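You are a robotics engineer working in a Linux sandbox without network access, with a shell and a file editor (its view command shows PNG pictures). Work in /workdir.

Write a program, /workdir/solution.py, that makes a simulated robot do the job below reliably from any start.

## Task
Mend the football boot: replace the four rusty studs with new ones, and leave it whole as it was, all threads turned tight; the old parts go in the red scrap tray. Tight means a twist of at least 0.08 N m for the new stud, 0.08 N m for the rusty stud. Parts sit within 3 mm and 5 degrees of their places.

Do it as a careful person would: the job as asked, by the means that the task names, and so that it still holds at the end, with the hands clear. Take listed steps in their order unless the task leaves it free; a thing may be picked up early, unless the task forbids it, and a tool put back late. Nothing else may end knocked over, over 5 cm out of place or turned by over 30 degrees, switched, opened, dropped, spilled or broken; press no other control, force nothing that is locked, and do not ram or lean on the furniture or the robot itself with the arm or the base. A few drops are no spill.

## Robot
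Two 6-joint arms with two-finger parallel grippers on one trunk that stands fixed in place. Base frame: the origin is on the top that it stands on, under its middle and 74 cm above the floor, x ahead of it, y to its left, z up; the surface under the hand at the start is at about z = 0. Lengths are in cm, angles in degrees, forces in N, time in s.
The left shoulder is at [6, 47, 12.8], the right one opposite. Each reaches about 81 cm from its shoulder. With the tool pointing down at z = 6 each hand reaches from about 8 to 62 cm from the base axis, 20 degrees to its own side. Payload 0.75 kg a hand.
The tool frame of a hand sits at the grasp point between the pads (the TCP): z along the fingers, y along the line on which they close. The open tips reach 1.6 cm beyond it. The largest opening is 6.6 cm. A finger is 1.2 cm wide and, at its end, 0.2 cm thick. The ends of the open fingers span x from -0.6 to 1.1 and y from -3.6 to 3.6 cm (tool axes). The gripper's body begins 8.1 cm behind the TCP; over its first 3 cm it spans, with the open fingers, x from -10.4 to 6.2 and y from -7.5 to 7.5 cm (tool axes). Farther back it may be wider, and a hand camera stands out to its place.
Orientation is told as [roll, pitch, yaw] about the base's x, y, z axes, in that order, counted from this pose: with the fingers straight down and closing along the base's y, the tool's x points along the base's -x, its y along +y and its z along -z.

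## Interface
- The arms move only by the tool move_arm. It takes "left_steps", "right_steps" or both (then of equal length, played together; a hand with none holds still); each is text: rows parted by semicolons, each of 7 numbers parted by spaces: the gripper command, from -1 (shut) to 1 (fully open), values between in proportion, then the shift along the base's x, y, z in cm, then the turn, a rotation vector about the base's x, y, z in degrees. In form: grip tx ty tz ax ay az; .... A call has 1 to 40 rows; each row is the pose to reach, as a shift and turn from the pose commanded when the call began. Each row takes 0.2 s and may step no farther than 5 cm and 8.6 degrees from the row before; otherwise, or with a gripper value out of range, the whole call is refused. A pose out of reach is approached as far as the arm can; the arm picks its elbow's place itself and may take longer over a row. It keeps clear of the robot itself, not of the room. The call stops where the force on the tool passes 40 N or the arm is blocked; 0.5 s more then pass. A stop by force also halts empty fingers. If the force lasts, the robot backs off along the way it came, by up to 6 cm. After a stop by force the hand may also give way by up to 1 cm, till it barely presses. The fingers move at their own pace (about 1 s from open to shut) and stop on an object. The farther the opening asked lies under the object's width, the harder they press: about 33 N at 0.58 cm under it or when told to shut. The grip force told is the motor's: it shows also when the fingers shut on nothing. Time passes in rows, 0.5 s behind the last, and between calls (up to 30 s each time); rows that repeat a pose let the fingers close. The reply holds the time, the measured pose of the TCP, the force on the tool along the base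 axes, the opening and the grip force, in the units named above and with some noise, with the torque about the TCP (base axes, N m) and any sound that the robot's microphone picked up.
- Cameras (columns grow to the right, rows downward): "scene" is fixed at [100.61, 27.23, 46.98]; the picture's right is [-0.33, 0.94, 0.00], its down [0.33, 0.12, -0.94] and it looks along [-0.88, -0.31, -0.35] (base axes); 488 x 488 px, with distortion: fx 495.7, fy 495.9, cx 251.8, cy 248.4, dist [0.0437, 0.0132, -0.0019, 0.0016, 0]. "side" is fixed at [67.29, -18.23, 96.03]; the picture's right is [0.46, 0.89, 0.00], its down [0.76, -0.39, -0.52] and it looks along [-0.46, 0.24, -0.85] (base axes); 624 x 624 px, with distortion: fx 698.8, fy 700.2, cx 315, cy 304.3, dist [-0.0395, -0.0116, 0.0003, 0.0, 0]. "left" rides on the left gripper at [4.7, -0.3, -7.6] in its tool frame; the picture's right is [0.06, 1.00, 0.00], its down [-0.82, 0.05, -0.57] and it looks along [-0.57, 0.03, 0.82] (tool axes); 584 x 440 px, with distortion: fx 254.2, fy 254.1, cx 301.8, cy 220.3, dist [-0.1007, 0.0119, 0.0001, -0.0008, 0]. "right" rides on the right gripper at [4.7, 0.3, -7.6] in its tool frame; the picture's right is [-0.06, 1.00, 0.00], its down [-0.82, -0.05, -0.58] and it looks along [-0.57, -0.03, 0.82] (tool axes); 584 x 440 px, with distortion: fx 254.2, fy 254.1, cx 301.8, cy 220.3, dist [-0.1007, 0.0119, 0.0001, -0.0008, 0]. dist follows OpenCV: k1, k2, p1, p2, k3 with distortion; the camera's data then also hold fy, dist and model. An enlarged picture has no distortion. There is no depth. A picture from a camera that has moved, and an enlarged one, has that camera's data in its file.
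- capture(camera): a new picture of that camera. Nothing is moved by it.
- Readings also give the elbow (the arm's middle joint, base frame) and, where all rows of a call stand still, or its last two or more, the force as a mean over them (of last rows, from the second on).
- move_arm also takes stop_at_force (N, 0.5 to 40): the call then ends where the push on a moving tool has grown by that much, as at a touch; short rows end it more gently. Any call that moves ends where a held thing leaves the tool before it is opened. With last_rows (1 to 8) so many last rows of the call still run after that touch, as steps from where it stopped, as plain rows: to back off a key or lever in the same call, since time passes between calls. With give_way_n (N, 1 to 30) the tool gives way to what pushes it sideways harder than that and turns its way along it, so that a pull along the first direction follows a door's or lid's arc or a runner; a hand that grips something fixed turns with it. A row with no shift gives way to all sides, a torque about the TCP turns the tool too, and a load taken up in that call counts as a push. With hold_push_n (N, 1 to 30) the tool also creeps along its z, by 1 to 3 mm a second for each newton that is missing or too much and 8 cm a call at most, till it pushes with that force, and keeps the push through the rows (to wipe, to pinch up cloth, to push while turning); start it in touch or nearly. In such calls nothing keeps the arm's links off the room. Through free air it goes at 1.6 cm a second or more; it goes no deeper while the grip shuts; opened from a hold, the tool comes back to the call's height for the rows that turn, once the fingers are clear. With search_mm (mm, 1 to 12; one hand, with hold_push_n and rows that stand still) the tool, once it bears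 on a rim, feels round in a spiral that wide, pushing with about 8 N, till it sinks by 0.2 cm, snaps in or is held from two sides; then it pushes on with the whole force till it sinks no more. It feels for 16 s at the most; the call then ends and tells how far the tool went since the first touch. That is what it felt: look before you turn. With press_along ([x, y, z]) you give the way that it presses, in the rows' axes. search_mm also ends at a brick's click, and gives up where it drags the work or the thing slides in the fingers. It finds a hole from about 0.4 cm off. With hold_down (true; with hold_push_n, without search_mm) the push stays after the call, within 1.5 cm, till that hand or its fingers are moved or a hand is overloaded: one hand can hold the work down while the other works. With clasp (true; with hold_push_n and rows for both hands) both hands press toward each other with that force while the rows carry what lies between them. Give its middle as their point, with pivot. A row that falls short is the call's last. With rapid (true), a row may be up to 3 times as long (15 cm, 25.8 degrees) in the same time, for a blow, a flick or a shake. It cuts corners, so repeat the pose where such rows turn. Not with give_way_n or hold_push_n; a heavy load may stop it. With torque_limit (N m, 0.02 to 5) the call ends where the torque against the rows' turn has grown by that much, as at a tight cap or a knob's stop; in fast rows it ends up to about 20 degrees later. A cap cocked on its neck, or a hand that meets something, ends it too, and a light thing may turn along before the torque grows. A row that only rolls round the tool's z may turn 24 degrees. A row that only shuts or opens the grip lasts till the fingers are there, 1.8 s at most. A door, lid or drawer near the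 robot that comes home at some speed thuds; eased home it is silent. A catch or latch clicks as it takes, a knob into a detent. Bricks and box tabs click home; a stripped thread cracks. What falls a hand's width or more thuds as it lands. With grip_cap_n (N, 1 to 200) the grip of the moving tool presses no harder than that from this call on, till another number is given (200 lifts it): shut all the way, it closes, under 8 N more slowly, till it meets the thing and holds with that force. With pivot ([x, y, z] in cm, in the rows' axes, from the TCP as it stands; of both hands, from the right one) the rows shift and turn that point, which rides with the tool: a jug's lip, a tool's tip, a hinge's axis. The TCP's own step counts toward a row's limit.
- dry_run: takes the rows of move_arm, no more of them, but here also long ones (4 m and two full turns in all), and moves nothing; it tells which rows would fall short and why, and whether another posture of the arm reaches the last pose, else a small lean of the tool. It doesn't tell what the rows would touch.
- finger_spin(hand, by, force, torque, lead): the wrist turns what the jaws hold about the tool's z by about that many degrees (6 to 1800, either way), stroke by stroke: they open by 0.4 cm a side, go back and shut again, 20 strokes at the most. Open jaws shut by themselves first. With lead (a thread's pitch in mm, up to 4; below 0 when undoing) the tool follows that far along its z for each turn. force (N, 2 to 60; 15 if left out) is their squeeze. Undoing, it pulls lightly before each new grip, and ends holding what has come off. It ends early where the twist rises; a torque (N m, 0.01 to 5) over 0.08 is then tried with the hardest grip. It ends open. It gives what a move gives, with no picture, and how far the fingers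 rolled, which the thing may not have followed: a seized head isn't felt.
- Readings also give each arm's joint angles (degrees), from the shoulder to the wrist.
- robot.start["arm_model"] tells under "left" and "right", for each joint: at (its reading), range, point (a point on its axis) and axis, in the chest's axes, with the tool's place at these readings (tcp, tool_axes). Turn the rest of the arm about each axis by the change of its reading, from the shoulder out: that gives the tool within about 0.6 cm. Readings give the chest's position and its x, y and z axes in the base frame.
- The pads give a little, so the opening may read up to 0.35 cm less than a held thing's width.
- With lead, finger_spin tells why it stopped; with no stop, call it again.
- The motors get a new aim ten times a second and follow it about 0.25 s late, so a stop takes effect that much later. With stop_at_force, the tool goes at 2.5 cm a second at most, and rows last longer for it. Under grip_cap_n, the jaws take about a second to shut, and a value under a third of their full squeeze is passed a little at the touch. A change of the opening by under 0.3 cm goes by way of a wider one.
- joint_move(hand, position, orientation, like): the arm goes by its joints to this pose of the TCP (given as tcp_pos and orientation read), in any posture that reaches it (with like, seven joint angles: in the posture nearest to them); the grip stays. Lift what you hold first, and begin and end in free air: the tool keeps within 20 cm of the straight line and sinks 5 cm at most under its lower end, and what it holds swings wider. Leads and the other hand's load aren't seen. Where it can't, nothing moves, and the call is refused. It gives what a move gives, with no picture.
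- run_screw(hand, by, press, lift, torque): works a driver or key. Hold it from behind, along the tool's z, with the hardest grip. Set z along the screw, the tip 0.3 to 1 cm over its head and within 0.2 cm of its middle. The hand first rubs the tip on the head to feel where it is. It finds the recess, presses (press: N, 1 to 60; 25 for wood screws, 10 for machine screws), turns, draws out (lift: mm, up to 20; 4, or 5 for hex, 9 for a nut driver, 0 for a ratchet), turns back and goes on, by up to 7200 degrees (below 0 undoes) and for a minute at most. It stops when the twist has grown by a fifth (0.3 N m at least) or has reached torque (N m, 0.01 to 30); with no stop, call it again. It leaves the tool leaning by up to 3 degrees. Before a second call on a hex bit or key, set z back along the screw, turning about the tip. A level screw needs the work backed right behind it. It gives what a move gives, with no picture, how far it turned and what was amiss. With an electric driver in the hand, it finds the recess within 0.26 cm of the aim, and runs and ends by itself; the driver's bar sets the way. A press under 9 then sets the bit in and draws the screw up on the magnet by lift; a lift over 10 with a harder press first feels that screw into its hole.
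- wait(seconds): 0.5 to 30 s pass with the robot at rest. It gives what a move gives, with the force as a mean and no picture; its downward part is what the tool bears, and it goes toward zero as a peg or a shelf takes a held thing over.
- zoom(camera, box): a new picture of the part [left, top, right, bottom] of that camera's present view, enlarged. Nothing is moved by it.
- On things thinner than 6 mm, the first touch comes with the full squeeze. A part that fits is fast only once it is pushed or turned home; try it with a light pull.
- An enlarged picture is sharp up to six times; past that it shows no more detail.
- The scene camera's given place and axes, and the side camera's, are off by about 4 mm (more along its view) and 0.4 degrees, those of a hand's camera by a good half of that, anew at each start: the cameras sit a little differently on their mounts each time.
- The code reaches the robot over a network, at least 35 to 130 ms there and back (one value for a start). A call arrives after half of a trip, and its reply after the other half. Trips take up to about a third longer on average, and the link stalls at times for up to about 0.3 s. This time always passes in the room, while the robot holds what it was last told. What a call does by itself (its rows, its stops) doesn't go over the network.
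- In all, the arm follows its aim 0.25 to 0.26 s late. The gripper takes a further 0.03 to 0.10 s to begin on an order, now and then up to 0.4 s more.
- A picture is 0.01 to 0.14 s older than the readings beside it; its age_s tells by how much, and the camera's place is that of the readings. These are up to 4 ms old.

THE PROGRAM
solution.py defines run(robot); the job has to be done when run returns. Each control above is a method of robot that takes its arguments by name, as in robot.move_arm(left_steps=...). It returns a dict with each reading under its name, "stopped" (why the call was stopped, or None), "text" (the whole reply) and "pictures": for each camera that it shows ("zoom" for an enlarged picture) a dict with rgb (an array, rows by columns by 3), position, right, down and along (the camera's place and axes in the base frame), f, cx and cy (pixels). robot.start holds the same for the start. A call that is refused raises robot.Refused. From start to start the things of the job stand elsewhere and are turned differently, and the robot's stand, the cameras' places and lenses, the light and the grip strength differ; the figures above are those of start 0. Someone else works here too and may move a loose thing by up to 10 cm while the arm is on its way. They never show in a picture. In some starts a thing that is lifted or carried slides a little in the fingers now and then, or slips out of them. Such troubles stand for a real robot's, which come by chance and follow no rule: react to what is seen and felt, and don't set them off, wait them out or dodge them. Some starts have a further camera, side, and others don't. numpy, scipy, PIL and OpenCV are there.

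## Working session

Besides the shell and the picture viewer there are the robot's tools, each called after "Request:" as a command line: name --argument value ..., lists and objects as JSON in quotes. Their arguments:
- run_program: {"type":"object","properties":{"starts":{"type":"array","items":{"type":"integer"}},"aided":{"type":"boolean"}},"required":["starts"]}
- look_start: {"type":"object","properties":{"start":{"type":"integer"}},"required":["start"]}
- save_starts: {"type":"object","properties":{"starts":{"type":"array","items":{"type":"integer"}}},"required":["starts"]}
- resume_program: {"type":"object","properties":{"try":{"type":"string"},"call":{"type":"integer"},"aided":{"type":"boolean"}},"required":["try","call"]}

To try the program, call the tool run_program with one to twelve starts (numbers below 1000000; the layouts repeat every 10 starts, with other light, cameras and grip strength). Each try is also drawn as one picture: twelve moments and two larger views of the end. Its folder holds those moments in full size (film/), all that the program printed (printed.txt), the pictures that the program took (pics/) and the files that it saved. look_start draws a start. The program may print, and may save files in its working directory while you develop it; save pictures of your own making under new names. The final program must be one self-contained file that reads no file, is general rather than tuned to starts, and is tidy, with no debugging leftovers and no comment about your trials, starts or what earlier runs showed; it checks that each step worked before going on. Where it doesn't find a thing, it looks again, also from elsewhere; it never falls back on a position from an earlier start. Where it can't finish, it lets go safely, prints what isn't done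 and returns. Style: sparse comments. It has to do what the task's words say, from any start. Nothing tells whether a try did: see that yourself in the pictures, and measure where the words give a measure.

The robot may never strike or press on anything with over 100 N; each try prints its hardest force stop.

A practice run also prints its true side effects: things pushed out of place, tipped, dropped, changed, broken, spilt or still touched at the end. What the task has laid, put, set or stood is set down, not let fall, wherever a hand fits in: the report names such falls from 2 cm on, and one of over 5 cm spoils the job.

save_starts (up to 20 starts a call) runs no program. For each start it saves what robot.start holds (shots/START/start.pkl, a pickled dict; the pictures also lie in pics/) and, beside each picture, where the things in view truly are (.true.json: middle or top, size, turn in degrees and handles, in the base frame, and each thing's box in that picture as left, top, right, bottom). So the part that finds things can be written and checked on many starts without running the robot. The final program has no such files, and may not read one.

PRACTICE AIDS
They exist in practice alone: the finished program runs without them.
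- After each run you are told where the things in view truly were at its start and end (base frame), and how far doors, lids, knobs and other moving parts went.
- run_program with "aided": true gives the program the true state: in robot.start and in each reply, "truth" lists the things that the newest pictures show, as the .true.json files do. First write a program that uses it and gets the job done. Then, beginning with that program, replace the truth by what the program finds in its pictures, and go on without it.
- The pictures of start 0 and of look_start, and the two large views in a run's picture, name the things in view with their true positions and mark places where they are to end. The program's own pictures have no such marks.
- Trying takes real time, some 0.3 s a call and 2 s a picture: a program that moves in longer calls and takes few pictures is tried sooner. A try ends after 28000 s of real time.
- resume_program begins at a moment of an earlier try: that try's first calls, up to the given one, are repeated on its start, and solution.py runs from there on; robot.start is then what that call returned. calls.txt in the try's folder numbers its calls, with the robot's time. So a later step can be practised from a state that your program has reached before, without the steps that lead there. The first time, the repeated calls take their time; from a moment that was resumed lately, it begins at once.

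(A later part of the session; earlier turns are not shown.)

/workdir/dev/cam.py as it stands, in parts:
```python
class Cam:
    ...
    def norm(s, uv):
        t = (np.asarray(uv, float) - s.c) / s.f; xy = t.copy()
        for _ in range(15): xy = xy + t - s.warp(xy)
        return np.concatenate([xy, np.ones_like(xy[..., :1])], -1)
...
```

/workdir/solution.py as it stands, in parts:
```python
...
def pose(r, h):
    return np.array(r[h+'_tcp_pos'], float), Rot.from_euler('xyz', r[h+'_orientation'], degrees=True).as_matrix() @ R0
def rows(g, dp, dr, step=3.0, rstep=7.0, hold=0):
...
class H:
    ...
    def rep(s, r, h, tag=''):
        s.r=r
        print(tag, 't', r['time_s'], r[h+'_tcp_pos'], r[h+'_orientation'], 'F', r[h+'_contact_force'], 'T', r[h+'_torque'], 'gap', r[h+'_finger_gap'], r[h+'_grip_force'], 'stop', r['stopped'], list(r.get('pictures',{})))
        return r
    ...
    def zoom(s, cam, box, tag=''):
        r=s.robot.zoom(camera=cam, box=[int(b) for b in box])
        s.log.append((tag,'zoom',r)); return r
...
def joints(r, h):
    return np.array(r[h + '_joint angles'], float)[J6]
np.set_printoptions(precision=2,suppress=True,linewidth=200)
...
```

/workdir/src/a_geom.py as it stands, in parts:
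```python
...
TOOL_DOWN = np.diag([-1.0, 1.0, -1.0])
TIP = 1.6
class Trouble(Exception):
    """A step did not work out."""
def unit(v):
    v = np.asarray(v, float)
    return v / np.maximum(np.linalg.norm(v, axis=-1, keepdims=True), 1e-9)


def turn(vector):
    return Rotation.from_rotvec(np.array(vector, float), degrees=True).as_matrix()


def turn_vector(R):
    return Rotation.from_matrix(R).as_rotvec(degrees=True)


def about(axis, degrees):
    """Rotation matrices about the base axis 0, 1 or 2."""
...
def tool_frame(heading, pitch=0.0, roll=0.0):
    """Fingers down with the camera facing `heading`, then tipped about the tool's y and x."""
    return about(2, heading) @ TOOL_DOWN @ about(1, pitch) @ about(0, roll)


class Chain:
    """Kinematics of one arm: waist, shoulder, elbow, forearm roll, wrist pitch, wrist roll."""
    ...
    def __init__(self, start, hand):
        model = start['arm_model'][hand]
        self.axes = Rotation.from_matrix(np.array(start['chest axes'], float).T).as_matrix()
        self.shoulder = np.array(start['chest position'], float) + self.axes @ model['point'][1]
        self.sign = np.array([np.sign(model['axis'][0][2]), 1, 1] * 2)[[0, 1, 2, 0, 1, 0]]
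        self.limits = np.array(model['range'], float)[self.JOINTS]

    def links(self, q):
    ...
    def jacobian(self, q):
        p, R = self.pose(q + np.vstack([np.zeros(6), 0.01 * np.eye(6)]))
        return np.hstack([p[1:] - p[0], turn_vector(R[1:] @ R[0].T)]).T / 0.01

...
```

```bash
cd /workdir; cat > src/b_arm.py <<'E'


def block(x, y, z, step=2.4):
    sides = [np.linspace(a, b, int(np.ceil((b - a) / step)) + 1) for a, b in (x, y, z)]
    points = np.array(list(itertools.product(*sides)))
    return points[sum(np.isin(points[:, i], s[[0, -1]]) for i, s in enumerate(sides)) > 0]


BODY = np.vstack([block((-3.8, 4.4), (-7.6, 7.6), (-11.3, -8.1), 3.2), block((5.5, 7.5), (-1, 1), (-9.6, -7.2)),
                  block((-11.8, -4), (-2.6, 2.6), (-15.5, -10.6), 5.2), block((-3.3, 3.3), (-3.3, 3.3), (-23, -14), 4.5)])


def finger_points(gap):
    points = []
    for d in (0, 0.7, 1.5, 2.4, 3.5, 4.8, 6.2, 8):
        half, thick = 0.6 + 0.4 * d if d < 7 else 2.3, min(0.2 + 0.36 * d, 2.2)
        points += [(x * half, s * (gap / 2 + t), TIP - d) for x in (-1, 0, 1) for s in (-1, 1) for t in (0, thick)]
    return np.array(points)


def box(xy, yaw, half_x, half_y, low, high):
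    return np.array([xy[0], xy[1], (low + high) / 2, yaw, half_x, half_y, (high - low) / 2])


def box_distance(points, boxes):
    """Distance of each point to the nearest box; below zero inside."""
    nearest = np.full(points.shape[:-1], np.inf)
    for b in boxes:
        d = np.abs((points - b[:3]) @ about(2, b[3])) - b[4:]
        nearest = np.minimum(nearest, np.linalg.norm(np.maximum(d, 0), axis=-1) + np.minimum(d.max(-1), 0))
    return nearest


class Arm:
    """One arm, with the corrections that turn its readings into true poses."""
    BAND = np.array([0.2, 1.0, 0.7, 0.3, 0.35, 0.3])

    def __init__(self, robot, hand):
        self.robot, self.hand = robot, hand
        self.chain = Chain(robot.start, hand)
        self.errors = np.zeros(15)  # joint offsets, shift of the base, shift and turn of the camera
        self.gap_asked = 6.6
        self.read(robot.start)
        self.command = self.q + self.sag(self.q)
        self.lens = robot.start['pictures'][hand]
        p, R = self.chain.pose(np.array(robot.start['arm_model'][hand]['at'])[Chain.JOINTS])
        position, axes = picture_pose(self.lens)
        self.mount = R.T @ (position - p), R.T @ axes

    def read(self, reply):
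        self.reply = reply
        self.gap = reply[self.hand + '_finger_gap']
        R = Rotation.from_euler('xyz', reply[self.hand + '_orientation'], degrees=True).as_matrix()
        q = np.array(reply[self.hand + '_joint angles'], float)[Chain.JOINTS]
        self.q = self.refine(q, reply[self.hand + '_tcp_pos'], R @ TOOL_DOWN, 0.04)
        self.p, self.R = self.pose(self.q)

    def refine(self, q, p, R, spread):
        """Sharpens rounded joint angles with a pose that was read with them."""
        p0, R0 = self.chain.pose(q)
        weight = np.repeat([1 / 0.015, 1 / 0.04], 3)
        A = np.vstack([self.chain.jacobian(q) * weight[:, None], np.eye(6) / spread])
        b = np.r_[np.r_[p - p0, turn_vector(R @ R0.T)] * weight, np.zeros(6)]
        return q + np.linalg.lstsq(A, b, rcond=None)[0]

    def pose(self, q, errors=None):
        errors = self.errors if errors is None else errors
        p, R = self.chain.pose(q + errors[:6])
        return p + errors[6:9], R

    def camera(self, q, errors=None):
        errors = self.errors if errors is None else errors
        p, R = self.pose(q, errors)
        return p + R @ (self.mount[0] + errors[9:12]), R @ turn(errors[12:]) @ self.mount[1]

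    def solve(self, p, R):
        return self.chain.solve(p - self.errors[6:9], R) - self.errors[:6]

    def slack(self, q):
        """Degrees left to the joint limits, a stretched elbow or a straight wrist."""
        limits = self.chain.limits
        room = np.minimum(q - limits[:, 0], limits[:, 1] - q).min(-1) - 3
        others = [q[..., 2] - 22, np.abs(q[..., 4]) - 12, 80 - np.abs(q[..., 3])]
        return np.nan_to_num(np.min([room] + others, axis=0), nan=-99)

    def clearance(self, q, boxes, gap=None):
        elbow, wrist, p, R = self.chain.links(q + self.errors[:6])
        fingers = finger_points(self.gap_asked if gap is None else gap)
        hand = p[..., None, :] + np.vstack([fingers, BODY]) @ np.swapaxes(R, -1, -2)
        fore = wrist[..., None, :] + np.linspace(0, 1, 9)[:, None] * (elbow - wrist)[..., None, :]
        points = np.concatenate([hand, fore], -2) + self.errors[6:9]
        margin = np.repeat([0, 0.6, 4.5], [len(fingers), len(BODY), 9])
        return (np.minimum(box_distance(points, boxes), points[..., 2] + 0.3) - margin).min(-1)

    def sag(self, q):
        """How far the command must lead each joint to carry the arm's weight."""
        elbow, wrist, p, _ = self.chain.links(q)
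        out = unit((wrist - self.chain.shoulder) * [1, 1, 0])
        reach = ((elbow + wrist + p) / 3 - self.chain.shoulder) @ out
        return np.array([0, -0.028 * reach, -0.008 * ((wrist + p) / 2 - elbow) @ out, 0, 0, 0])

    def send(self, q):
        q = np.clip(q, self.chain.limits[:, 0] + 1, self.chain.limits[:, 1] - 1)
        p, R = self.chain.pose(q)
        angles = Rotation.from_matrix(R @ TOOL_DOWN).as_euler('xyz', degrees=True)
        before = self.q
        try:
            self.read(self.robot.joint_move(hand=self.hand, position=p.tolist(), orientation=angles.tolist(),
                                            like=np.insert(q, 2, 0).tolist()))
        except self.robot.Refused as refusal:
            raise Trouble(f'the {self.hand} arm cannot go there: {refusal}')
        self.command = q
        LOG.append(('send', self.hand, before, q, self.q, self.reply['time_s'], self.reply['stopped'], self.reply[self.hand + '_contact_force']))  # DEV
        if self.reply['stopped']:
            self.command = self.q
            raise Trouble(f'the {self.hand} arm {self.reply["stopped"]}')

    def go(self, q):
        self.send(q + self.sag(q) + np.clip(2 * (q - self.q), -1, 1) * self.BAND * 0.6)

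    def travel(self, goal, boxes):
        """Goes to a posture, raising the shoulder at either end as far as the way needs it."""
        ends = np.array([self.q, goal])
        wanted = min(1.5, self.clearance(ends, boxes).min() - 0.2)
        best = -np.inf, None
        for lifts in sorted(itertools.product((0, 6, 14, 26, 42), repeat=2), key=sum):
            raised = ends - np.outer(lifts, [0, 1, 0, 0, 0, 0])
            way = [self.q, raised[0], raised[1], goal]
            middle = self.clearance(np.linspace(way[1], way[2], 40), boxes)
            allowed = 6 * np.minimum(np.linspace(0, 1, 40), np.linspace(1, 0, 40))
            room = min(self.clearance(np.linspace(way[:3:2], way[1::2], 10), boxes).min(),
                       (middle - np.minimum(allowed, 1.5) * (np.abs(way[1] - way[2])[:5].max() > 8)).min())
            if room > best[0]:
                best = room, way
            if room >= wanted:
                break
        if best[0] < min(wanted, 0):
            raise Trouble(f'no clear way for the {self.hand} arm')
        for a, b in zip(best[1], best[1][1:]):
            if np.any(a != b):
                self.go(b)

    def settle(self, p, R, across=0.07, height=0.12, angle=1.0, tries=10):
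        """Works the tool against the joints' friction until it truly stands at this pose."""
        weight = 1 / np.array([across, across, height, angle, angle, 2 * angle])
        push = np.full(6, 0.7)
        last = np.zeros(6)
        for _ in range(tries):
            error = np.r_[p - self.p, turn_vector(R @ self.R.T)] * weight
            LOG.append(('settle', _, error / weight))  # DEV
            if max(np.hypot(*error[:2]), abs(error[2]), np.linalg.norm(error[3:])) < 1:
                break
            A = np.vstack([self.chain.jacobian(self.q + self.errors[:6]) * weight[:, None],
                           np.diag([0.3, 2.0, 0.6, 0.6, 0.3, 0.3])])
            step = np.linalg.lstsq(A, np.r_[error, np.zeros(6)], rcond=None)[0]
            step[np.abs(step) < [0.025, 0.15, 0.06, 0.1, 0.06, 0.3]] = 0
            push = np.where(step * last > 0.5 * last ** 2, push + 0.2, np.where(step * last < 0, 0.6, push))
            self.send(self.q + self.sag(self.q) + step + np.sign(step) * self.BAND * push)
            last = step
        self.rest()

    def rest(self):
        """Centres the command in the friction, so that the arm does not creep."""
        self.send(self.q + self.sag(self.q))

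    def rows(self, moves, **options):
        grip = self.gap_asked / 3.3 - 1
        text = '; '.join(' '.join(f'{v:.4f}' for v in (grip, *row)) for row in moves)
        self.read(self.robot.move_arm(**{self.hand + '_steps': text}, **options))
        return self.reply['stopped']

    def grip(self, gap, **options):
        self.gap_asked = gap
        self.rows([np.zeros(6)], **options)

    def look(self, point=None, radius=None):
        """A picture from the hand's camera, enlarged round a point if one is given."""
        if point is None:
            picture = self.robot.capture(camera=self.hand)
            picture, TRUTH[:] = picture['pictures'][self.hand], picture.get('truth', [])  # DEV
        else:
            whole = View(self.lens, self, self.q)
            size = np.array([whole.width, whole.height])
            half = np.clip(radius * whole.f[0] / np.linalg.norm(point - whole.p), 37, 200) * size / size[1]
            centre = np.clip(whole.project(point), half + 1, size - half - 1)
            frame = np.r_[centre - half, centre + half].round().astype(int).tolist()
            picture = self.robot.zoom(camera=self.hand, box=frame)
            picture, TRUTH[:] = picture['pictures']['zoom'], picture.get('truth', [])  # DEV
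        position, axes = picture_pose(picture)
        R = axes @ self.mount[1].T
        q = self.refine(self.q, position - R @ self.mount[0], R, 0.1)
        keep(self, picture, q)  # DEV
        return View(picture, self, q)


def picture_pose(picture):
    axes = np.array([picture['right'], picture['down'], picture['along']], float).T
    return np.array(picture['position'], float), Rotation.from_matrix(axes).as_matrix()


class View:
    """A hand camera's picture and the posture in which it was taken."""

    def __init__(self, picture, arm, q):
        self.arm, self.q, self.gap = arm, q, arm.gap
        self.rgb = picture['rgb']
        self.height, self.width = self.rgb.shape[:2]
        self.f = np.array([picture['f'], picture.get('fy', picture['f'])], float)
        self.centre = np.array([picture['cx'], picture['cy']], float)
        self.dist = np.array(picture.get('dist', np.zeros(5)), float)
        self.place()

    def place(self, errors=None):
        self.p, self.R = self.arm.camera(self.q, errors)

    def distort(self, xy):
        k1, k2, p1, p2, k3 = self.dist
        x, y = xy[..., 0], xy[..., 1]
        r2 = np.minimum(x * x + y * y, 3.5)
        g = 1 + r2 * (k1 + r2 * (k2 + r2 * k3))
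        return np.stack([x * g + 2 * p1 * x * y + p2 * (r2 + 2 * x * x),
                         y * g + p1 * (r2 + 2 * y * y) + 2 * p2 * x * y], -1)

    def project(self, points):
        d = (points - self.p) @ self.R
        return self.distort(d[..., :2] / np.maximum(d[..., 2:], 1e-2)) * self.f + self.centre

    def inside(self, uv, border=0):
        return ((uv >= border) & (uv < np.array([self.width, self.height]) - 1 - border)).all(-1)

    def rays(self, uv):
        """Directions of pixels, in the camera's axes."""
        seen = (np.asarray(uv, float) - self.centre) / self.f
        xy = seen.copy()
        for _ in range(12):
            xy += seen - self.distort(xy)
        return np.concatenate([xy, np.ones_like(xy[..., :1])], -1)

    def on_level(self, uv, z):
        d = self.rays(uv) @ self.R.T
        return self.p + d * (z - self.p[2]) / np.minimum(d[..., 2:], -1e-3)
E
cat > dev/devlog.py <<'E'


import pickle  # DEV
np.set_printoptions(precision=2, suppress=True, linewidth=200)  # DEV
LOG, TRUTH, PICS, TAG = [], [], [], ['']  # DEV
def keep(arm, picture, q): PICS.append(dict(tag=TAG[0], hand=arm.hand, q=q, gap=arm.gap, errors=arm.errors.copy(), t=arm.reply['time_s'], truth=list(TRUTH), pic={**picture, 'rgb': cv2.imencode('.png', picture['rgb'])[1]}))  # DEV
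def dump(robot): pickle.dump(dict(log=LOG, pics=PICS, start={**robot.start, 'pictures': {k: {**v, 'rgb': cv2.imencode('.png', v['rgb'])[1]} for k, v in robot.start['pictures'].items()}}), open('log.pkl', 'wb'))  # DEV
def true(name, T=None): return [t for t in (TRUTH if T is None else T) if t['name'] == name]  # DEV
E
cat > dev/x1.py <<'E'


def boot_boxes(c):
    return [box(c,0,5.2,14.4,7,14.2),box(c,0,4.6,11,14,16.3),box(c,0,7,12.5,0,1.1),box(c+np.array([0,8]),0,2.5,2.5,0,8),box((0,0),0,5.5,5.5,0,60)]
def run(robot):
    try: main(robot)
    finally: dump(robot)
def aim(a,target,dist,heading,pitch,roll):
    R=tool_frame(heading,pitch,roll); return a.solve(target-R[:,2]*dist,R)
def main(robot):
    L,Rt=Arm(robot,'left'),Arm(robot,'right'); T=robot.start['truth']
    c=np.array(true('football boot',T)[0]['centre'][:2]); B=boot_boxes(c)
    bd=true('stud board',T)[0]; B.append(box(bd['centre'],bd['yaw'],8.5,6,0,1.7))
    park=np.array([0,-10,75,0,115,0.]); rng=np.random.default_rng(1)
    Rt.travel(park,B)
    for a in (L,Rt):
        S=np.r_[c+[0,2],14.3]; n=0
        TAG[0]='cal'
        while n<12:
            lean=turn(np.r_[rng.normal(size=2)*22,0]); R=lean@tool_frame(rng.uniform(-180,180))
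            q=a.solve(S+np.r_[rng.normal(size=2)*2,0]-R[:,2]*rng.uniform(6,16),R)
            if a.slack(q)<5 or a.clearance(q,B)<3.5: continue
            t=a.reply['time_s']; d=np.abs(q-a.q).max(); a.travel(q,B); print(a.hand,q.round(),'dt %.1f'%(a.reply['time_s']-t),'d %.0f'%d,a.q-q); a.look(); n+=1
            for k in range(2): a.send(a.q+a.sag(a.q)+rng.choice([-1,1],6)*[.8,2.,1.8,1.2,1.2,1.2]*(1 if k else .999)*np.array([1,1,1,1,1,1]))if a.clearance(a.q,B)>5 else None
        s=1 if a is L else -1; TAG[0]='survey'
        for P,h in (((30,20*s,33),-20*s),((34,34*s,28),0),((24,30*s,28),60*s)):
            q=a.solve(np.array(P,float),tool_frame(h,25)); 
            if a.slack(q)>0: a.travel(q,B); a.look()
        if a is L:
            a.grip(3.4)
            for t in true('new stud',T):
                P=np.array(t['centre'])
                if P[2]>5: continue
                TAG[0]='stud'; h=np.degrees(np.arctan2(*(P-a.chain.shoulder)[1::-1])); got=0
                for dz in (6.5,9,12,16):
                    Q=[a.solve(P+[0,0,dz],tool_frame(h+d)) for d in (-130,-10,110)]
                    Q=[q for q in Q if a.slack(q)>0 and a.clearance(q,B)>1.5]
                    if len(Q)>=2: break
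                for q in Q:
                    a.travel(q,B); a.look(P,2.6)
                    for k in range(2): a.send(a.q+a.sag(a.q)+rng.choice([-1,1],6)*[.8,2.,1.8,1.2,1.2,1.2])if a.clearance(a.q,B)>3 else None
        a.travel(park,B)
E
cat src/a_geom.py dev/devlog.py src/b_arm.py dev/x1.py > solution.py; python3 -c "
exec(open('solution.py').read()); print(BODY.shape); print(tool_frame(0,25).round(2))"
```

```text
(110, 3)
[[-0.91  0.   -0.42]
 [ 0.    1.    0.  ]
 [ 0.42  0.   -0.91]]
```

Request:
run_program --starts '[4,18]' --aided true

```text
start 4: the program ran to its end; ended at 137 s after 115 calls; force stops 0; side effects: none; picture: runs/016_start4/film.png
truly, at the start (base frame, cm): new stud middle [43.9, 28.6, 1.1], turned 97.0 degrees; new stud middle [39.4, 14.8, 15.1], turned -90.0 degrees; new stud middle [42.7, 19.5, 0.9], turned -151.0 degrees; new stud middle [26.4, 28.6, 0.9], turned 91.0 degrees; new stud middle [34.0, -3.2, 15.1], turned -90.0 degrees; new stud middle [48.5, 24.6, 1.1], turned -2.0 degrees; rusty stud middle [34.8, 14.8, 14.9], turned -90.0 degrees; rusty stud middle [33.8, 2.4, 14.9], turned -90.0 degrees; rusty stud middle [40.5, 2.4, 14.9], turned -90.0 degrees; rusty stud middle [39.9, -3.2, 14.9], turned -90.0 degrees; scrap top [39.9, -25.2, 0.4], turned -87.0 degrees; football boot middle [37.0, 4.3, 7.3], turned -90.0 degrees; stud board middle [36.0, 32.8, 0.9], turned -90.0 degrees; red scrap tray middle [39.9, -25.2, 1.2], turned -87.0 degrees
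truly, at the end (base frame, cm): new stud middle [43.9, 28.6, 1.1], turned 97.0 degrees; new stud middle [39.4, 14.8, 15.1], turned -90.0 degrees; new stud middle [42.7, 19.5, 0.9], turned -151.0 degrees; new stud middle [26.4, 28.6, 0.9], turned 91.0 degrees; new stud middle [34.0, -3.2, 15.1], turned -90.0 degrees; new stud middle [48.5, 24.6, 1.1], turned -2.0 degrees; rusty stud middle [34.8, 14.8, 14.9], turned -90.0 degrees; rusty stud middle [33.8, 2.4, 14.9], turned -90.0 degrees; rusty stud middle [40.5, 2.4, 14.9], turned -90.0 degrees; rusty stud middle [39.9, -3.2, 14.9], turned -90.0 degrees; scrap top [39.9, -25.2, 0.4], turned -87.0 degrees; stud board middle [36.0, 32.8, 0.9], turned -90.0 degrees; red scrap tray middle [39.9, -25.2, 1.2], turned -87.0 degrees
left [ 47.  17.  67.   8.  82. -24.] dt 3.0 d 84 [ 0.05 -0.02 -0.09 -0.07  0.29  0.29]
left [ 53.  30.  46.   5.  99. 107.] dt 2.5 d 128 [-0.07 -0.3   0.29 -0.18 -0.06 -0.21]
left [35.  9. 84. 34. 72. 22.] dt 1.8 d 85 [ 0.14  0.55  0.32 -0.35 -0.21  0.08]
left [ 45.  19.  64.  10.  88. -21.] dt 1.5 d 43 [-0.05 -0.24  0.33  0.05 -0.14  0.3 ]
left [32. 15. 69. 30. 85.  8.] dt 1.2 d 30 [ 0.16  0.81 -0.01 -0.54  0.12 -0.07]
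left [ 44.  25.  55.  13.  92. 140.] dt 2.5 d 134 [-0.02 -0.27  0.27 -0.23 -0.08 -0.26]
left [50.  9. 73.  3. 77. 78.] dt 1.6 d 62 [ 0.07  0.61  0.12 -0.18  0.03  0.22]
left [ 48.  30.  46.  11. 106. -76.] dt 2.8 d 154 [ 0.03 -0.14 -0.02 -0.09  0.12  0.27]
left [52.  8. 86. -2. 56. 14.] dt 2.0 d 90 [-0.08  0.72 -0.03  0.12  0.15 -0.21]
left [  31.   11.   82.   32.   74. -145.] dt 3.8 d 159 [-0.09 -0.26  0.16 -0.17  0.11 -0.06]
left [ 72.  12.  79. -35.  80.  98.] dt 4.9 d 243 [-0.12 -0.21 -0.06  0.22  0.18  0.08]
left [ 61.  19.  53.  -8.  98. 122.] dt 1.3 d 24 [ 0.06 -0.17  0.2   0.   -0.09 -0.11]
right [  59.   32.   41.    1.   86. -141.] dt 81.2 d 141 [-0.15 -0.19 -0.04  0.29  0.4  -0.04]
right [ 54.  35.  32.   8.  97. 133.] dt 4.3 d 275 [ 0.01 -0.34  0.33  0.16 -0.09 -0.24]
right [ 42.  24.  63.  32.  68. -40.] dt 3.0 d 171 [ 0.11  0.88  0.16 -0.14  0.07  0.07]
right [ 36.  10.  94.  58.  51. 113.] dt 3.7 d 154 [ 0.13 -0.32  0.01 -0.13 -0.13 -0.03]
right [46. 28. 54. 31. 73. 94.] dt 1.6 d 40 [-0.04 -0.67  0.89 -0.19 -0.35 -0.17]
right [  57.   25.   58.    6.   75. -137.] dt 3.7 d 232 [-0.03  0.84  0.29 -0.19  0.   -0.09]
right [  62.   17.   69.   -5.   66. -157.] dt 1.2 d 20 [-0.15  1.04 -0.28  0.24  0.53 -0.09]
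right [ 62.  28.  50. -11.  81. 160.] dt 4.9 d 318 [ 0.04 -0.15 -0.08  0.11  0.27 -0.39]
right [  58.   31.   48.    2.   78. -145.] dt 4.7 d 305 [-0.02 -0.2   0.24  0.25 -0.01 -0.07]
right [ 73.  24.  60. -28.  67. 157.] dt 4.7 d 302 [-0.06  0.87  0.32  0.09 -0.19  0.1 ]
right [ 72.  34.  46. -24.  74.  18.] dt 2.6 d 139 [ 0.08 -0.21 -0.1   0.28  0.21  0.32]
right [52. 36. 37. 15. 88. 98.] dt 1.8 d 80 [-0.03 -0.31  0.17  0.17  0.07 -0.16]

start 18: the program ran to its end; ended at 153 s after 137 calls; force stops 0; side effects: none; picture: runs/016_start18/film.png
truly, at the start (base frame, cm): new stud middle [44.5, 25.3, 1.1], turned 13.0 degrees; new stud middle [34.3, 9.8, 15.1], turned -90.0 degrees; new stud middle [39.7, 34.8, 1.1], turned 142.0 degrees; new stud middle [40.6, 28.6, 0.9], turned 97.0 degrees; new stud middle [29.0, -8.2, 15.1], turned -90.0 degrees; new stud middle [39.0, 23.1, 0.9], turned -85.0 degrees; rusty stud middle [29.7, 9.8, 14.9], turned -90.0 degrees; rusty stud middle [28.8, -2.6, 14.9], turned -90.0 degrees; rusty stud middle [35.5, -2.6, 14.9], turned -90.0 degrees; rusty stud middle [34.9, -8.2, 14.9], turned -90.0 degrees; scrap top [35.1, -28.3, 0.4], turned -70.0 degrees; football boot middle [32.0, -0.7, 7.3], turned -90.0 degrees; stud board middle [31.0, 27.8, 0.9], turned -90.0 degrees; red scrap tray middle [35.1, -28.3, 1.2], turned -70.0 degrees
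truly, at the end (base frame, cm): new stud middle [44.5, 25.3, 1.1], turned 13.0 degrees; new stud middle [34.3, 9.8, 15.1], turned -90.0 degrees; new stud middle [39.7, 34.8, 1.1], turned 142.0 degrees; new stud middle [40.6, 28.6, 0.9], turned 97.0 degrees; new stud middle [29.0, -8.2, 15.1], turned -90.0 degrees; new stud middle [39.0, 23.1, 0.9], turned -85.0 degrees; rusty stud middle [29.7, 9.8, 14.9], turned -90.0 degrees; rusty stud middle [28.8, -2.6, 14.9], turned -90.0 degrees; rusty stud middle [35.5, -2.6, 14.9], turned -90.0 degrees; rusty stud middle [34.9, -8.2, 14.9], turned -90.0 degrees; scrap top [35.1, -28.3, 0.4], turned -70.0 degrees; red scrap tray middle [35.1, -28.3, 1.2], turned -70.0 degrees; stud board middle [31.0, 27.8, 0.9], turned -90.0 degrees
left [ 56.  19.  64.   6.  82. -15.] dt 3.8 d 75 [-0.05 -0.48  0.54  0.11 -0.26  0.06]
left [ 61.  35.  37.   4. 102. 115.] dt 2.4 d 128 [-0.05 -0.5   0.56 -0.04 -0.34 -0.03]
left [45.  8. 85. 32. 66. 31.] dt 1.9 d 85 [-0.01  0.76  0.13 -0.13  0.05  0.17]
left [ 54.  20.  62.   8.  87. -12.] dt 1.6 d 43 [-0.19 -0.35  0.44  0.23 -0.29 -0.02]
left [42. 13. 72. 28. 80. 15.] dt 1.2 d 29 [ 0.09  1.   -0.16 -0.42  0.36 -0.24]
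left [ 52.  26.  53.  12.  91. 148.] dt 2.5 d 135 [-0.01 -0.23  0.04 -0.15  0.06  0.11]
left [60. 11. 70. -0. 78. 88.] dt 1.6 d 61 [-0.09  0.87 -0.01  0.08  0.11  0.21]
left [ 56.  33.  41.  11. 107. -68.] dt 2.8 d 155 [-0.01 -0.02 -0.38  0.01  0.31  0.28]
left [ 61.   5.  75.   2.  79. -35.] dt 1.5 d 32 [-0.19  0.87 -0.2   0.14  0.37 -0.28]
left [  64.   34.   39.   -2.  109. -111.] dt 1.9 d 77 [-0.05 -0.24  0.11 -0.   -0.    0.22]
left [54. 22. 58. 12. 87.  5.] dt 2.4 d 117 [ 0.06  1.03 -0.07 -0.05  0.26 -0.06]
left [ 53.  34.  32.   9. 102. -97.] dt 2.3 d 102 [ 0.05  0.15 -0.69 -0.09  0.58  0.24]
right [ 57.  27.  49.  12.  90. 139.] dt 105.4 d 139 [-0.11 -0.35  0.29 -0.01 -0.05 -0.05]
right [ 51.  22.  56.   8.  91. 162.] dt 1.1 d 23 [-0.03  1.   -0.15  0.17  0.09 -0.19]
right [ 52.  36.  29.  19. 105. -61.] dt 3.7 d 222 [-0.03  0.11 -0.55  0.07  0.42  0.08]
right [ 65.  21.  65. -10.  76. -47.] dt 1.6 d 39 [-0.14  1.1  -0.35  0.35  0.42 -0.45]
right [  48.   15.   66.   20.   89. -163.] dt 2.5 d 116 [ 0.12  0.75  0.14 -0.25 -0.15  0.17]
right [ 42.   9.  85.  34.  62. -45.] dt 2.4 d 118 [ 0.2   0.78 -0.17 -0.5   0.28  0.23]
right [  66.   25.   53.   -8.   84. -122.] dt 1.8 d 76 [-0.02 -0.27  0.26 -0.04 -0.11  0.29]
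right [ 38.  37.  33.  36. 108.  49.] dt 3.0 d 170 [ 0.04 -0.   -0.29 -0.18  0.21 -0.15]
right [46. 11. 79. 32. 66. 90.] dt 1.6 d 43 [-0.06  0.81  0.04 -0.17 -0.01 -0.18]
right [49. 18. 62. 24. 84. 97.] dt 1.2 d 20 [-0.19 -0.24  0.45  0.24 -0.33 -0.36]
right [ 68.  32.  46.  -8.  92. -93.] dt 3.3 d 191 [-0.03 -0.29  0.19 -0.15 -0.07  0.08]
right [ 73.  24.  60. -20.  78. -57.] dt 1.5 d 36 [-0.09  1.   -0.27  0.21  0.45 -0.3 ]
```

```bash
cd /workdir; cat > dev/lib.py <<'E'
import glob,sys,os
for f in sorted(glob.glob('/workdir/src/[a-y]_*.py')):
    exec(compile(open(f).read(),f,'exec'))
    if f.endswith('a_geom.py'): exec(open('/workdir/dev/devlog.py').read())
class FakeRobot:
    class Refused(Exception): pass
    def __init__(s,start): s.start=start
def load(run):
    d=pickle.load(open(f'/workdir/runs/{run}/log.pkl','rb'))
    for v in d['start']['pictures'].values(): v['rgb']=cv2.imdecode(v['rgb'],1)
    rb=FakeRobot(d['start']); arms={h:Arm(rb,h) for h in('left','right')}; V=[]
    for p in d['pics']:
        p['pic']['rgb']=cv2.imdecode(p['pic']['rgb'],1); a=arms[p['hand']]; a.errors=p['errors']
        v=View(p['pic'],a,p['q']); v.tag=p['tag']; v.gap=p['gap']; v.truth=p['truth']; v.t=p['t']; v.hand=p['hand']; v.errors=p['errors']; V.append(v)
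    return d,arms,V
def sheet(ims,cols,scale=1,out='/workdir/v/m.png',labels=None):
    ims=[cv2.resize(np.ascontiguousarray(i),None,fx=scale,fy=scale,interpolation=cv2.INTER_AREA if scale<=1 else cv2.INTER_CUBIC) for i in ims]
    ims=[np.dstack([i]*3) if i.ndim==2 else i for i in ims]
    H=max(i.shape[0] for i in ims); W=max(i.shape[1] for i in ims); o=np.zeros(((len(ims)+cols-1)//cols*H,cols*W,3),np.uint8)
    for k,im in enumerate(ims):
        cv2.putText(im,str(k if labels is None else labels[k]),(3,14),0,.5,(255,255,0),1); y,x=divmod(k,cols); o[y*H:y*H+im.shape[0],x*W:x*W+im.shape[1]]=im
    cv2.imwrite(out,o[...,::-1])
E
python3 - <<'E'
exec(open('dev/lib.py').read())
for run in('016_start4','016_start18'):
  d,arms,V=load(run)
  for h in('left','right'):
    a=arms[h]; L=[l for l in d['log'] if l[0]=='send' and l[1]==h]
    b=np.array([l[2] for l in L]); c=np.array([l[3] for l in L]); q=np.array([l[4] for l in L]); lag=c-q; dq=q-b
    e,w,p,R=a.chain.links(q); out=unit((w-a.chain.shoulder)*[1,1,0]); reach=(((e+w+p)/3-a.chain.shoulder)*out).sum(1); r2=(((w+p)/2-e)*out).sum(1); r5=((p-w)*out).sum(1)
    print(run,h,len(L),'reach',reach.min(),reach.max())
    for j,x in enumerate([reach*0,reach,r2,reach*0,r5,reach*0]):
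        o=[]
        for s in(1,-1):
            for nm,m in(('small',(s*dq[:,j]>.25)&(s*dq[:,j]<4)),('big',s*dq[:,j]>4)):
                if m.sum()>2:
                    k=np.polyfit(x[m]-x.mean(),lag[m,j],1) if x.any() else [0,lag[m,j].mean()]
                    o.append('%+d %s n%d %.2f%+.3f*x sd %.2f'%(s,nm,m.sum(),k[1],k[0],np.std(lag[m,j]-np.polyval(k,x[m]-x.mean()))))
        print('  ',j,'x0=%.0f'%x.mean(),' | '.join(o))
d,arms,V=load('016_start4'); sheet([v.rgb for v in V if v.tag=='stud'],4,.7)
E
```

```text
016_start4 left 46 reach 14.128006214732265 40.06098557142657
   0 x0=0 +1 small n10 0.11+0.000*x sd 0.06 | +1 big n7 0.16+0.000*x sd 0.05 | -1 small n7 -0.18+0.000*x sd 0.03 | -1 big n9 -0.19+0.000*x sd 0.07
   1 x0=32 +1 small n7 -0.11+0.034*x sd 0.09 | +1 big n14 -0.10-0.021*x sd 0.09 | -1 small n12 -2.14-0.077*x sd 0.11 | -1 big n11 -2.20-0.051*x sd 0.11
   2 x0=30 +1 small n7 0.05+0.009*x sd 0.23 | +1 big n8 0.10-0.004*x sd 0.12 | -1 small n11 -0.74-0.051*x sd 0.20 | -1 big n8 -0.88-0.066*x sd 0.07
   3 x0=0 +1 small n10 0.28+0.000*x sd 0.21 | +1 big n8 0.40+0.000*x sd 0.16 | -1 small n6 -0.04+0.000*x sd 0.12 | -1 big n6 -0.15+0.000*x sd 0.16
   4 x0=3 +1 small n9 0.28-0.046*x sd 0.17 | +1 big n10 0.26+0.001*x sd 0.09 | -1 small n6 -0.25-0.022*x sd 0.18 | -1 big n8 -0.24-0.011*x sd 0.14
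   5 x0=0 +1 small n7 0.10+0.000*x sd 0.13 | +1 big n12 0.29+0.000*x sd 0.15 | -1 small n9 -0.23+0.000*x sd 0.18 | -1 big n11 -0.29+0.000*x sd 0.15
016_start4 right 32 reach 14.208673651663213 44.22589262249973
   0 x0=0 +1 small n11 0.18+0.000*x sd 0.10 | +1 big n5 0.21+0.000*x sd 0.05 | -1 small n9 -0.19+0.000*x sd 0.04 | -1 big n6 -0.16+0.000*x sd 0.07
   1 x0=38 +1 small n11 -0.10-0.016*x sd 0.17 | +1 big n7 -0.20-0.017*x sd 0.17 | -1 small n8 -2.36-0.067*x sd 0.14 | -1 big n6 -2.54-0.046*x sd 0.09
   2 x0=32 +1 small n7 -0.01-0.039*x sd 0.19 | +1 big n6 0.12-0.006*x sd 0.20 | -1 small n10 -1.10-0.038*x sd 0.25 | -1 big n8 -0.88-0.008*x sd 0.30
   3 x0=0 +1 small n15 0.10+0.000*x sd 0.19 | +1 big n6 0.18+0.000*x sd 0.21 | -1 big n7 -0.21+0.000*x sd 0.17
   4 x0=7 +1 small n8 0.27+0.060*x sd 0.20 | +1 big n9 0.17-0.013*x sd 0.19 | -1 small n8 -0.12-0.070*x sd 0.30 | -1 big n6 -0.40+0.016*x sd 0.24
   5 x0=0 +1 small n6 0.23+0.000*x sd 0.19 | +1 big n6 0.28+0.000*x sd 0.19 | -1 small n9 -0.24+0.000*x sd 0.13 | -1 big n9 -0.16+0.000*x sd 0.14
016_start18 left 64 reach 14.18197404824596 41.78567279339651
   0 x0=0 +1 small n25 0.17+0.000*x sd 0.08 | +1 big n8 0.21+0.000*x sd 0.09 | -1 small n23 -0.16+0.000*x sd 0.09 | -1 big n7 -0.14+0.000*x sd 0.09
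   1 x0=33 +1 small n20 -0.07-0.000*x sd 0.12 | +1 big n9 -0.10-0.030*x sd 0.20 | -1 small n24 -2.37-0.057*x sd 0.10 | -1 big n8 -2.38-0.053*x sd 0.05
   2 x0=29 +1 small n22 -0.01-0.010*x sd 0.24 | +1 big n8 0.18+0.011*x sd 0.10 | -1 small n22 -0.73-0.001*x sd 0.20 | -1 big n10 -0.73-0.043*x sd 0.35
   3 x0=0 +1 small n22 0.17+0.000*x sd 0.16 | +1 big n6 0.31+0.000*x sd 0.18 | -1 small n27 -0.16+0.000*x sd 0.15 | -1 big n5 -0.22+0.000*x sd 0.15
   4 x0=2 +1 small n29 0.25-0.019*x sd 0.20 | +1 big n8 0.18-0.017*x sd 0.28 | -1 small n17 -0.30-0.042*x sd 0.16 | -1 big n9 -0.25-0.021*x sd 0.20
   5 x0=0 +1 small n20 0.24+0.000*x sd 0.12 | +1 big n15 0.32+0.000*x sd 0.13 | -1 small n17 -0.14+0.000*x sd 0.19 | -1 big n12 -0.34+0.000*x sd 0.13
016_start18 right 32 reach 14.11416132298972 42.152527643592876
   0 x0=0 +1 small n9 0.22+0.000*x sd 0.06 | +1 big n6 0.20+0.000*x sd 0.04 | -1 small n10 -0.21+0.000*x sd 0.05 | -1 big n7 -0.23+0.000*x sd 0.09
   1 x0=36 +1 small n11 -0.07-0.019*x sd 0.13 | +1 big n6 -0.28-0.024*x sd 0.17 | -1 small n6 -2.46-0.072*x sd 0.10 | -1 big n8 -2.50-0.051*x sd 0.08
   2 x0=31 +1 small n11 -0.02-0.017*x sd 0.25 | +1 big n7 0.30+0.009*x sd 0.12 | -1 small n7 -0.74-0.055*x sd 0.21 | -1 big n7 -0.84-0.116*x sd 0.26
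   3 x0=0 +1 small n11 0.34+0.000*x sd 0.16 | +1 big n7 0.36+0.000*x sd 0.17 | -1 small n6 -0.04+0.000*x sd 0.09 | -1 big n7 -0.30+0.000*x sd 0.16
   4 x0=4 +1 small n6 0.18-0.036*x sd 0.26 | +1 big n8 0.26+0.006*x sd 0.22 | -1 small n12 -0.21+0.001*x sd 0.21 | -1 big n6 -0.44+0.003*x sd 0.19
   5 x0=0 +1 small n9 0.30+0.000*x sd 0.14 | +1 big n10 0.35+0.000*x sd 0.18 | -1 small n7 -0.16+0.000*x sd 0.12 | -1 big n6 -0.31+0.000*x sd 0.11
```

View /workdir/v/m.png

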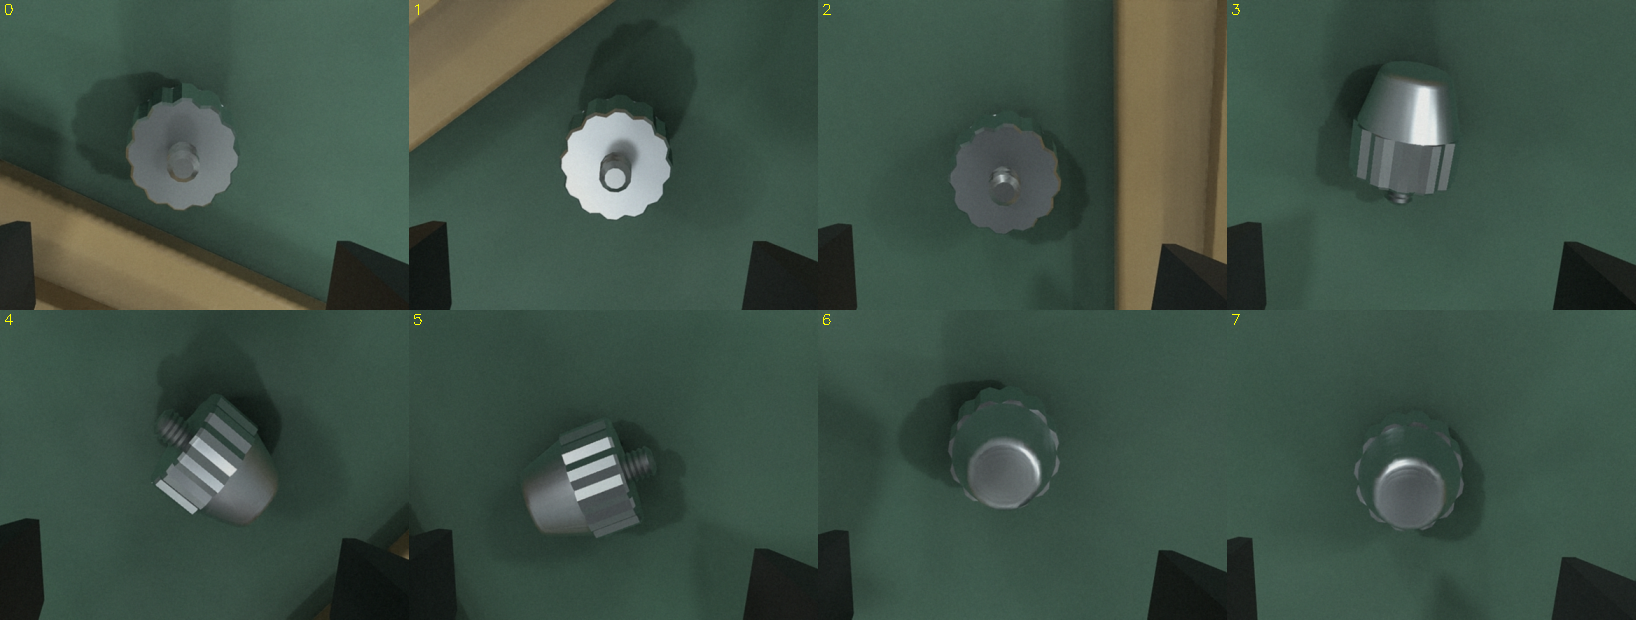

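```bash
cd /workdir; python3 - <<'E'
exec(open('dev/lib.py').read())
d,arms,V=load('016_start18'); sheet([v.rgb for v in V if v.tag=='stud'],4,.65)
d,arms,W=load('016_start4'); sheet([v.rgb for v in V+W if v.tag=='survey'],3,.9,'/workdir/v/n.png')
E
```

```text
(no output)
```

View /workdir/v/m.png

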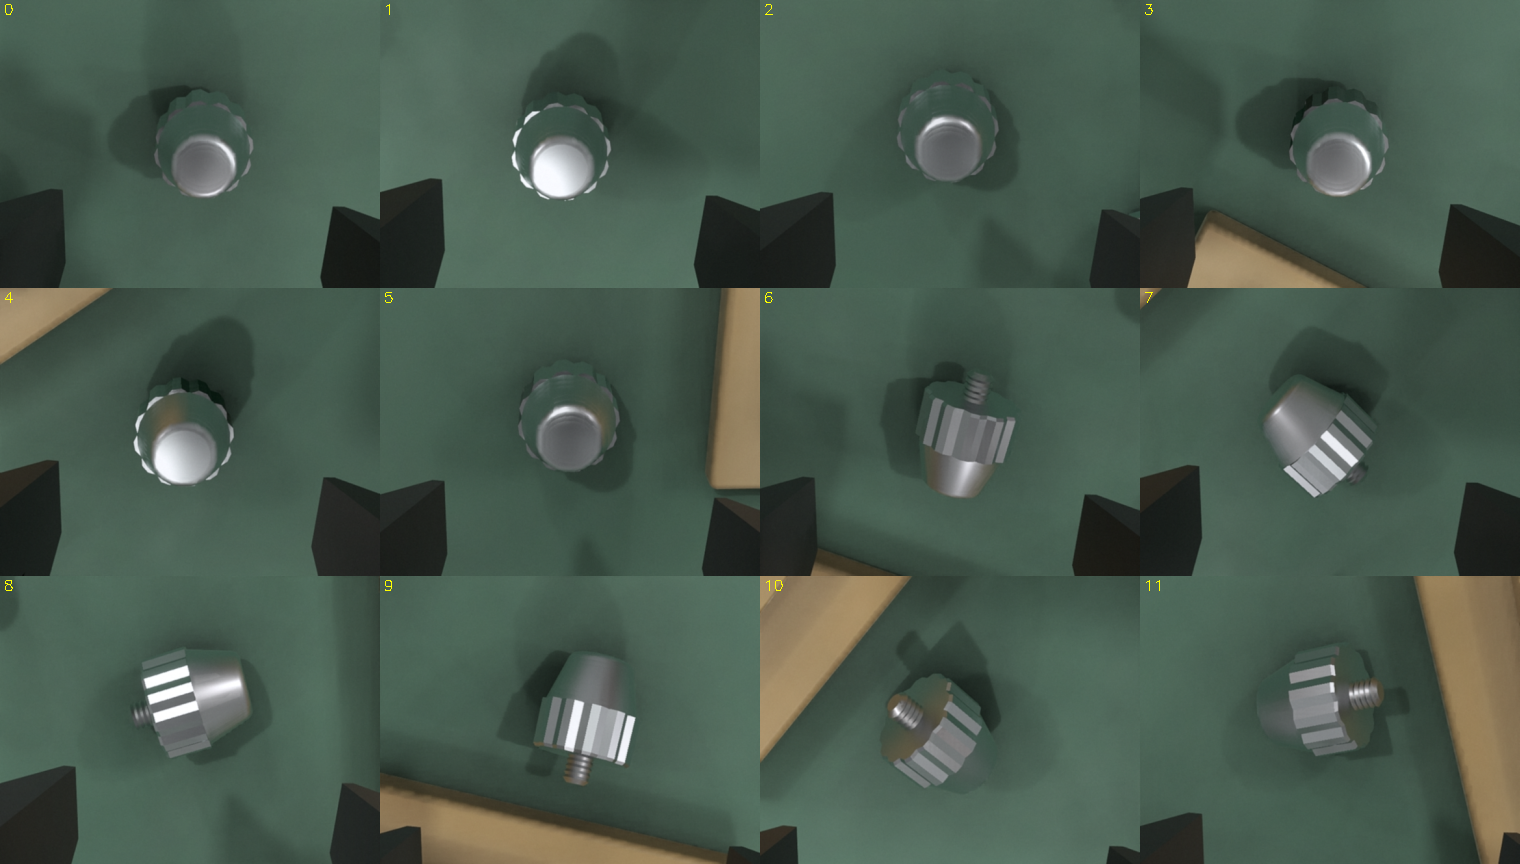

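View /workdir/v/n.png

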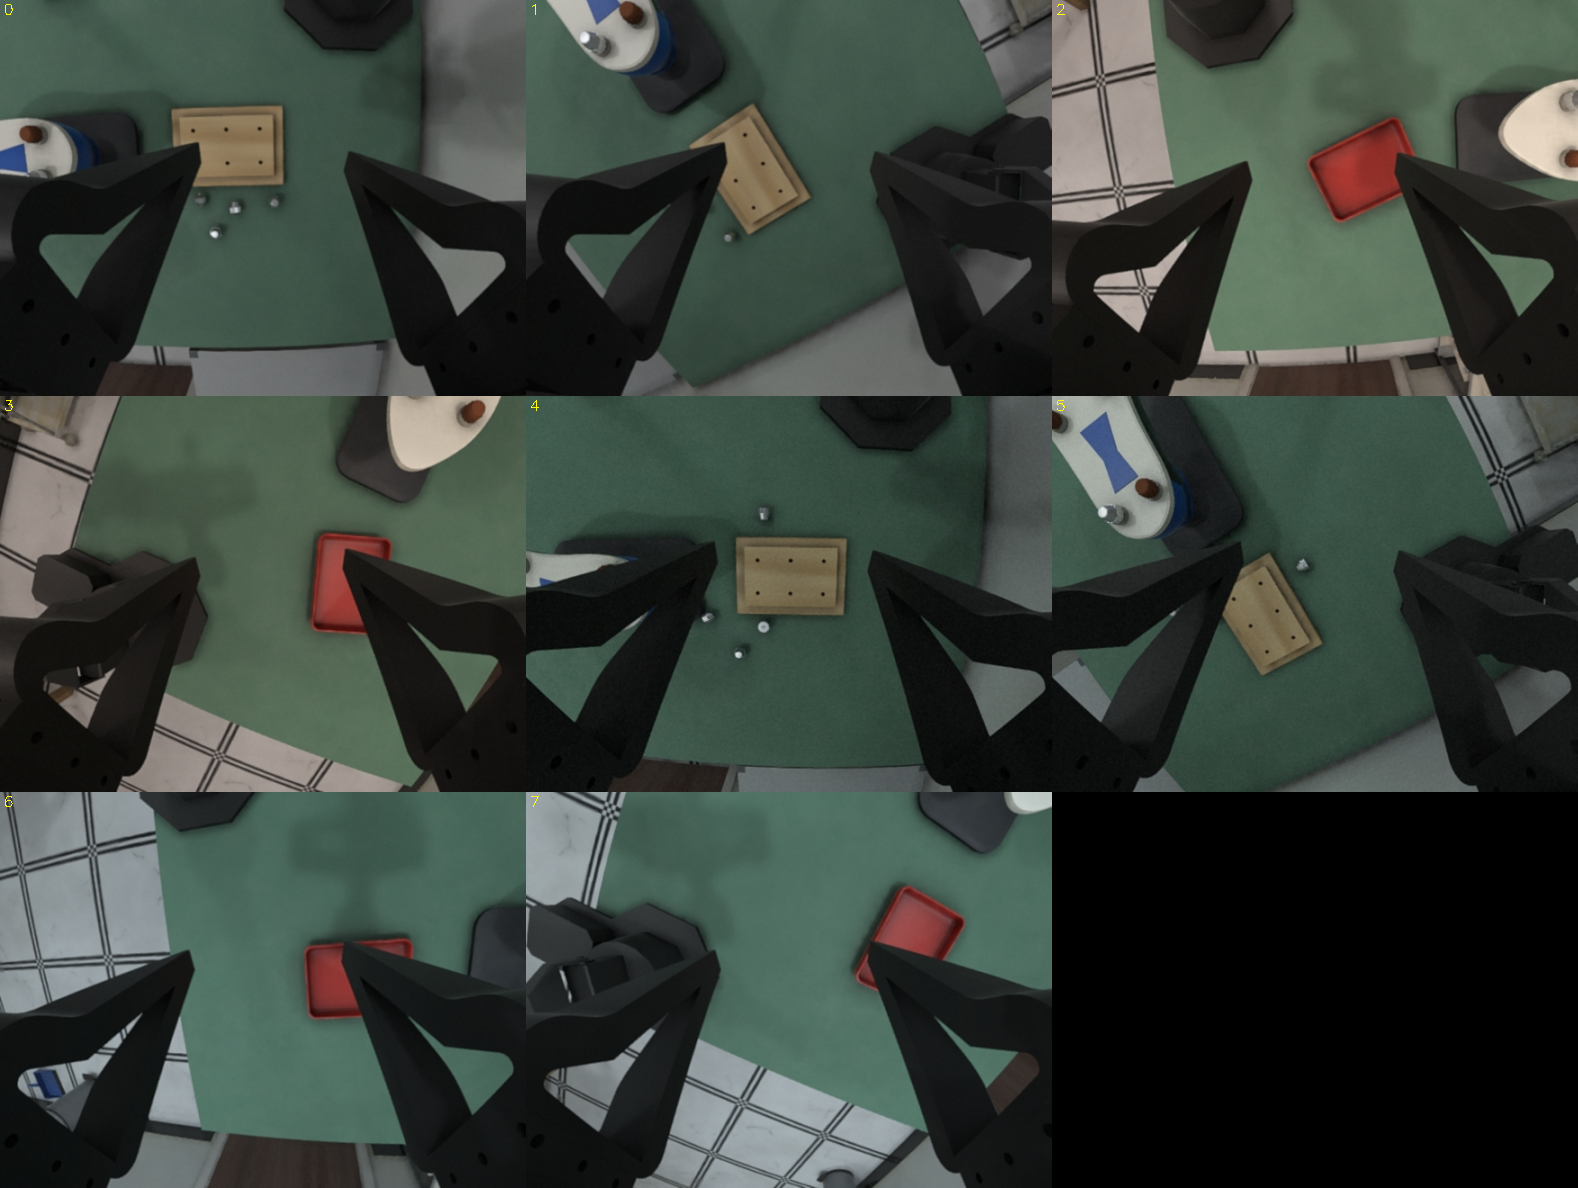

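```bash
cd /workdir; python3 - <<'E'
exec(open('dev/lib.py').read())
d,arms,V=load('016_start18'); d,arms,W=load('016_start4')
V=[v for v in V if v.tag=='cal']; W=[v for v in W if v.tag=='cal']
sheet([v.rgb for v in V[:3]+V[12:15]+W[:3]+W[12:15]],3,.9)
E
ls runs/008_start0/pics runs/009_start0/pics | grep png | tr '\n' ' '
```

```text
000_left.png 000_right.png 000_scene.png 000_side.png 017_zoom.png 030_zoom.png 043_zoom.png 055_zoom.png 068_zoom.png 072_zoom.png 073_zoom.png 086_zoom.png 087_left.png 091_zoom.png 092_zoom.png 096_zoom.png 101_zoom.png 105_zoom.png 106_zoom.png 110_zoom.png 111_zoom.png 113_zoom.png 
```

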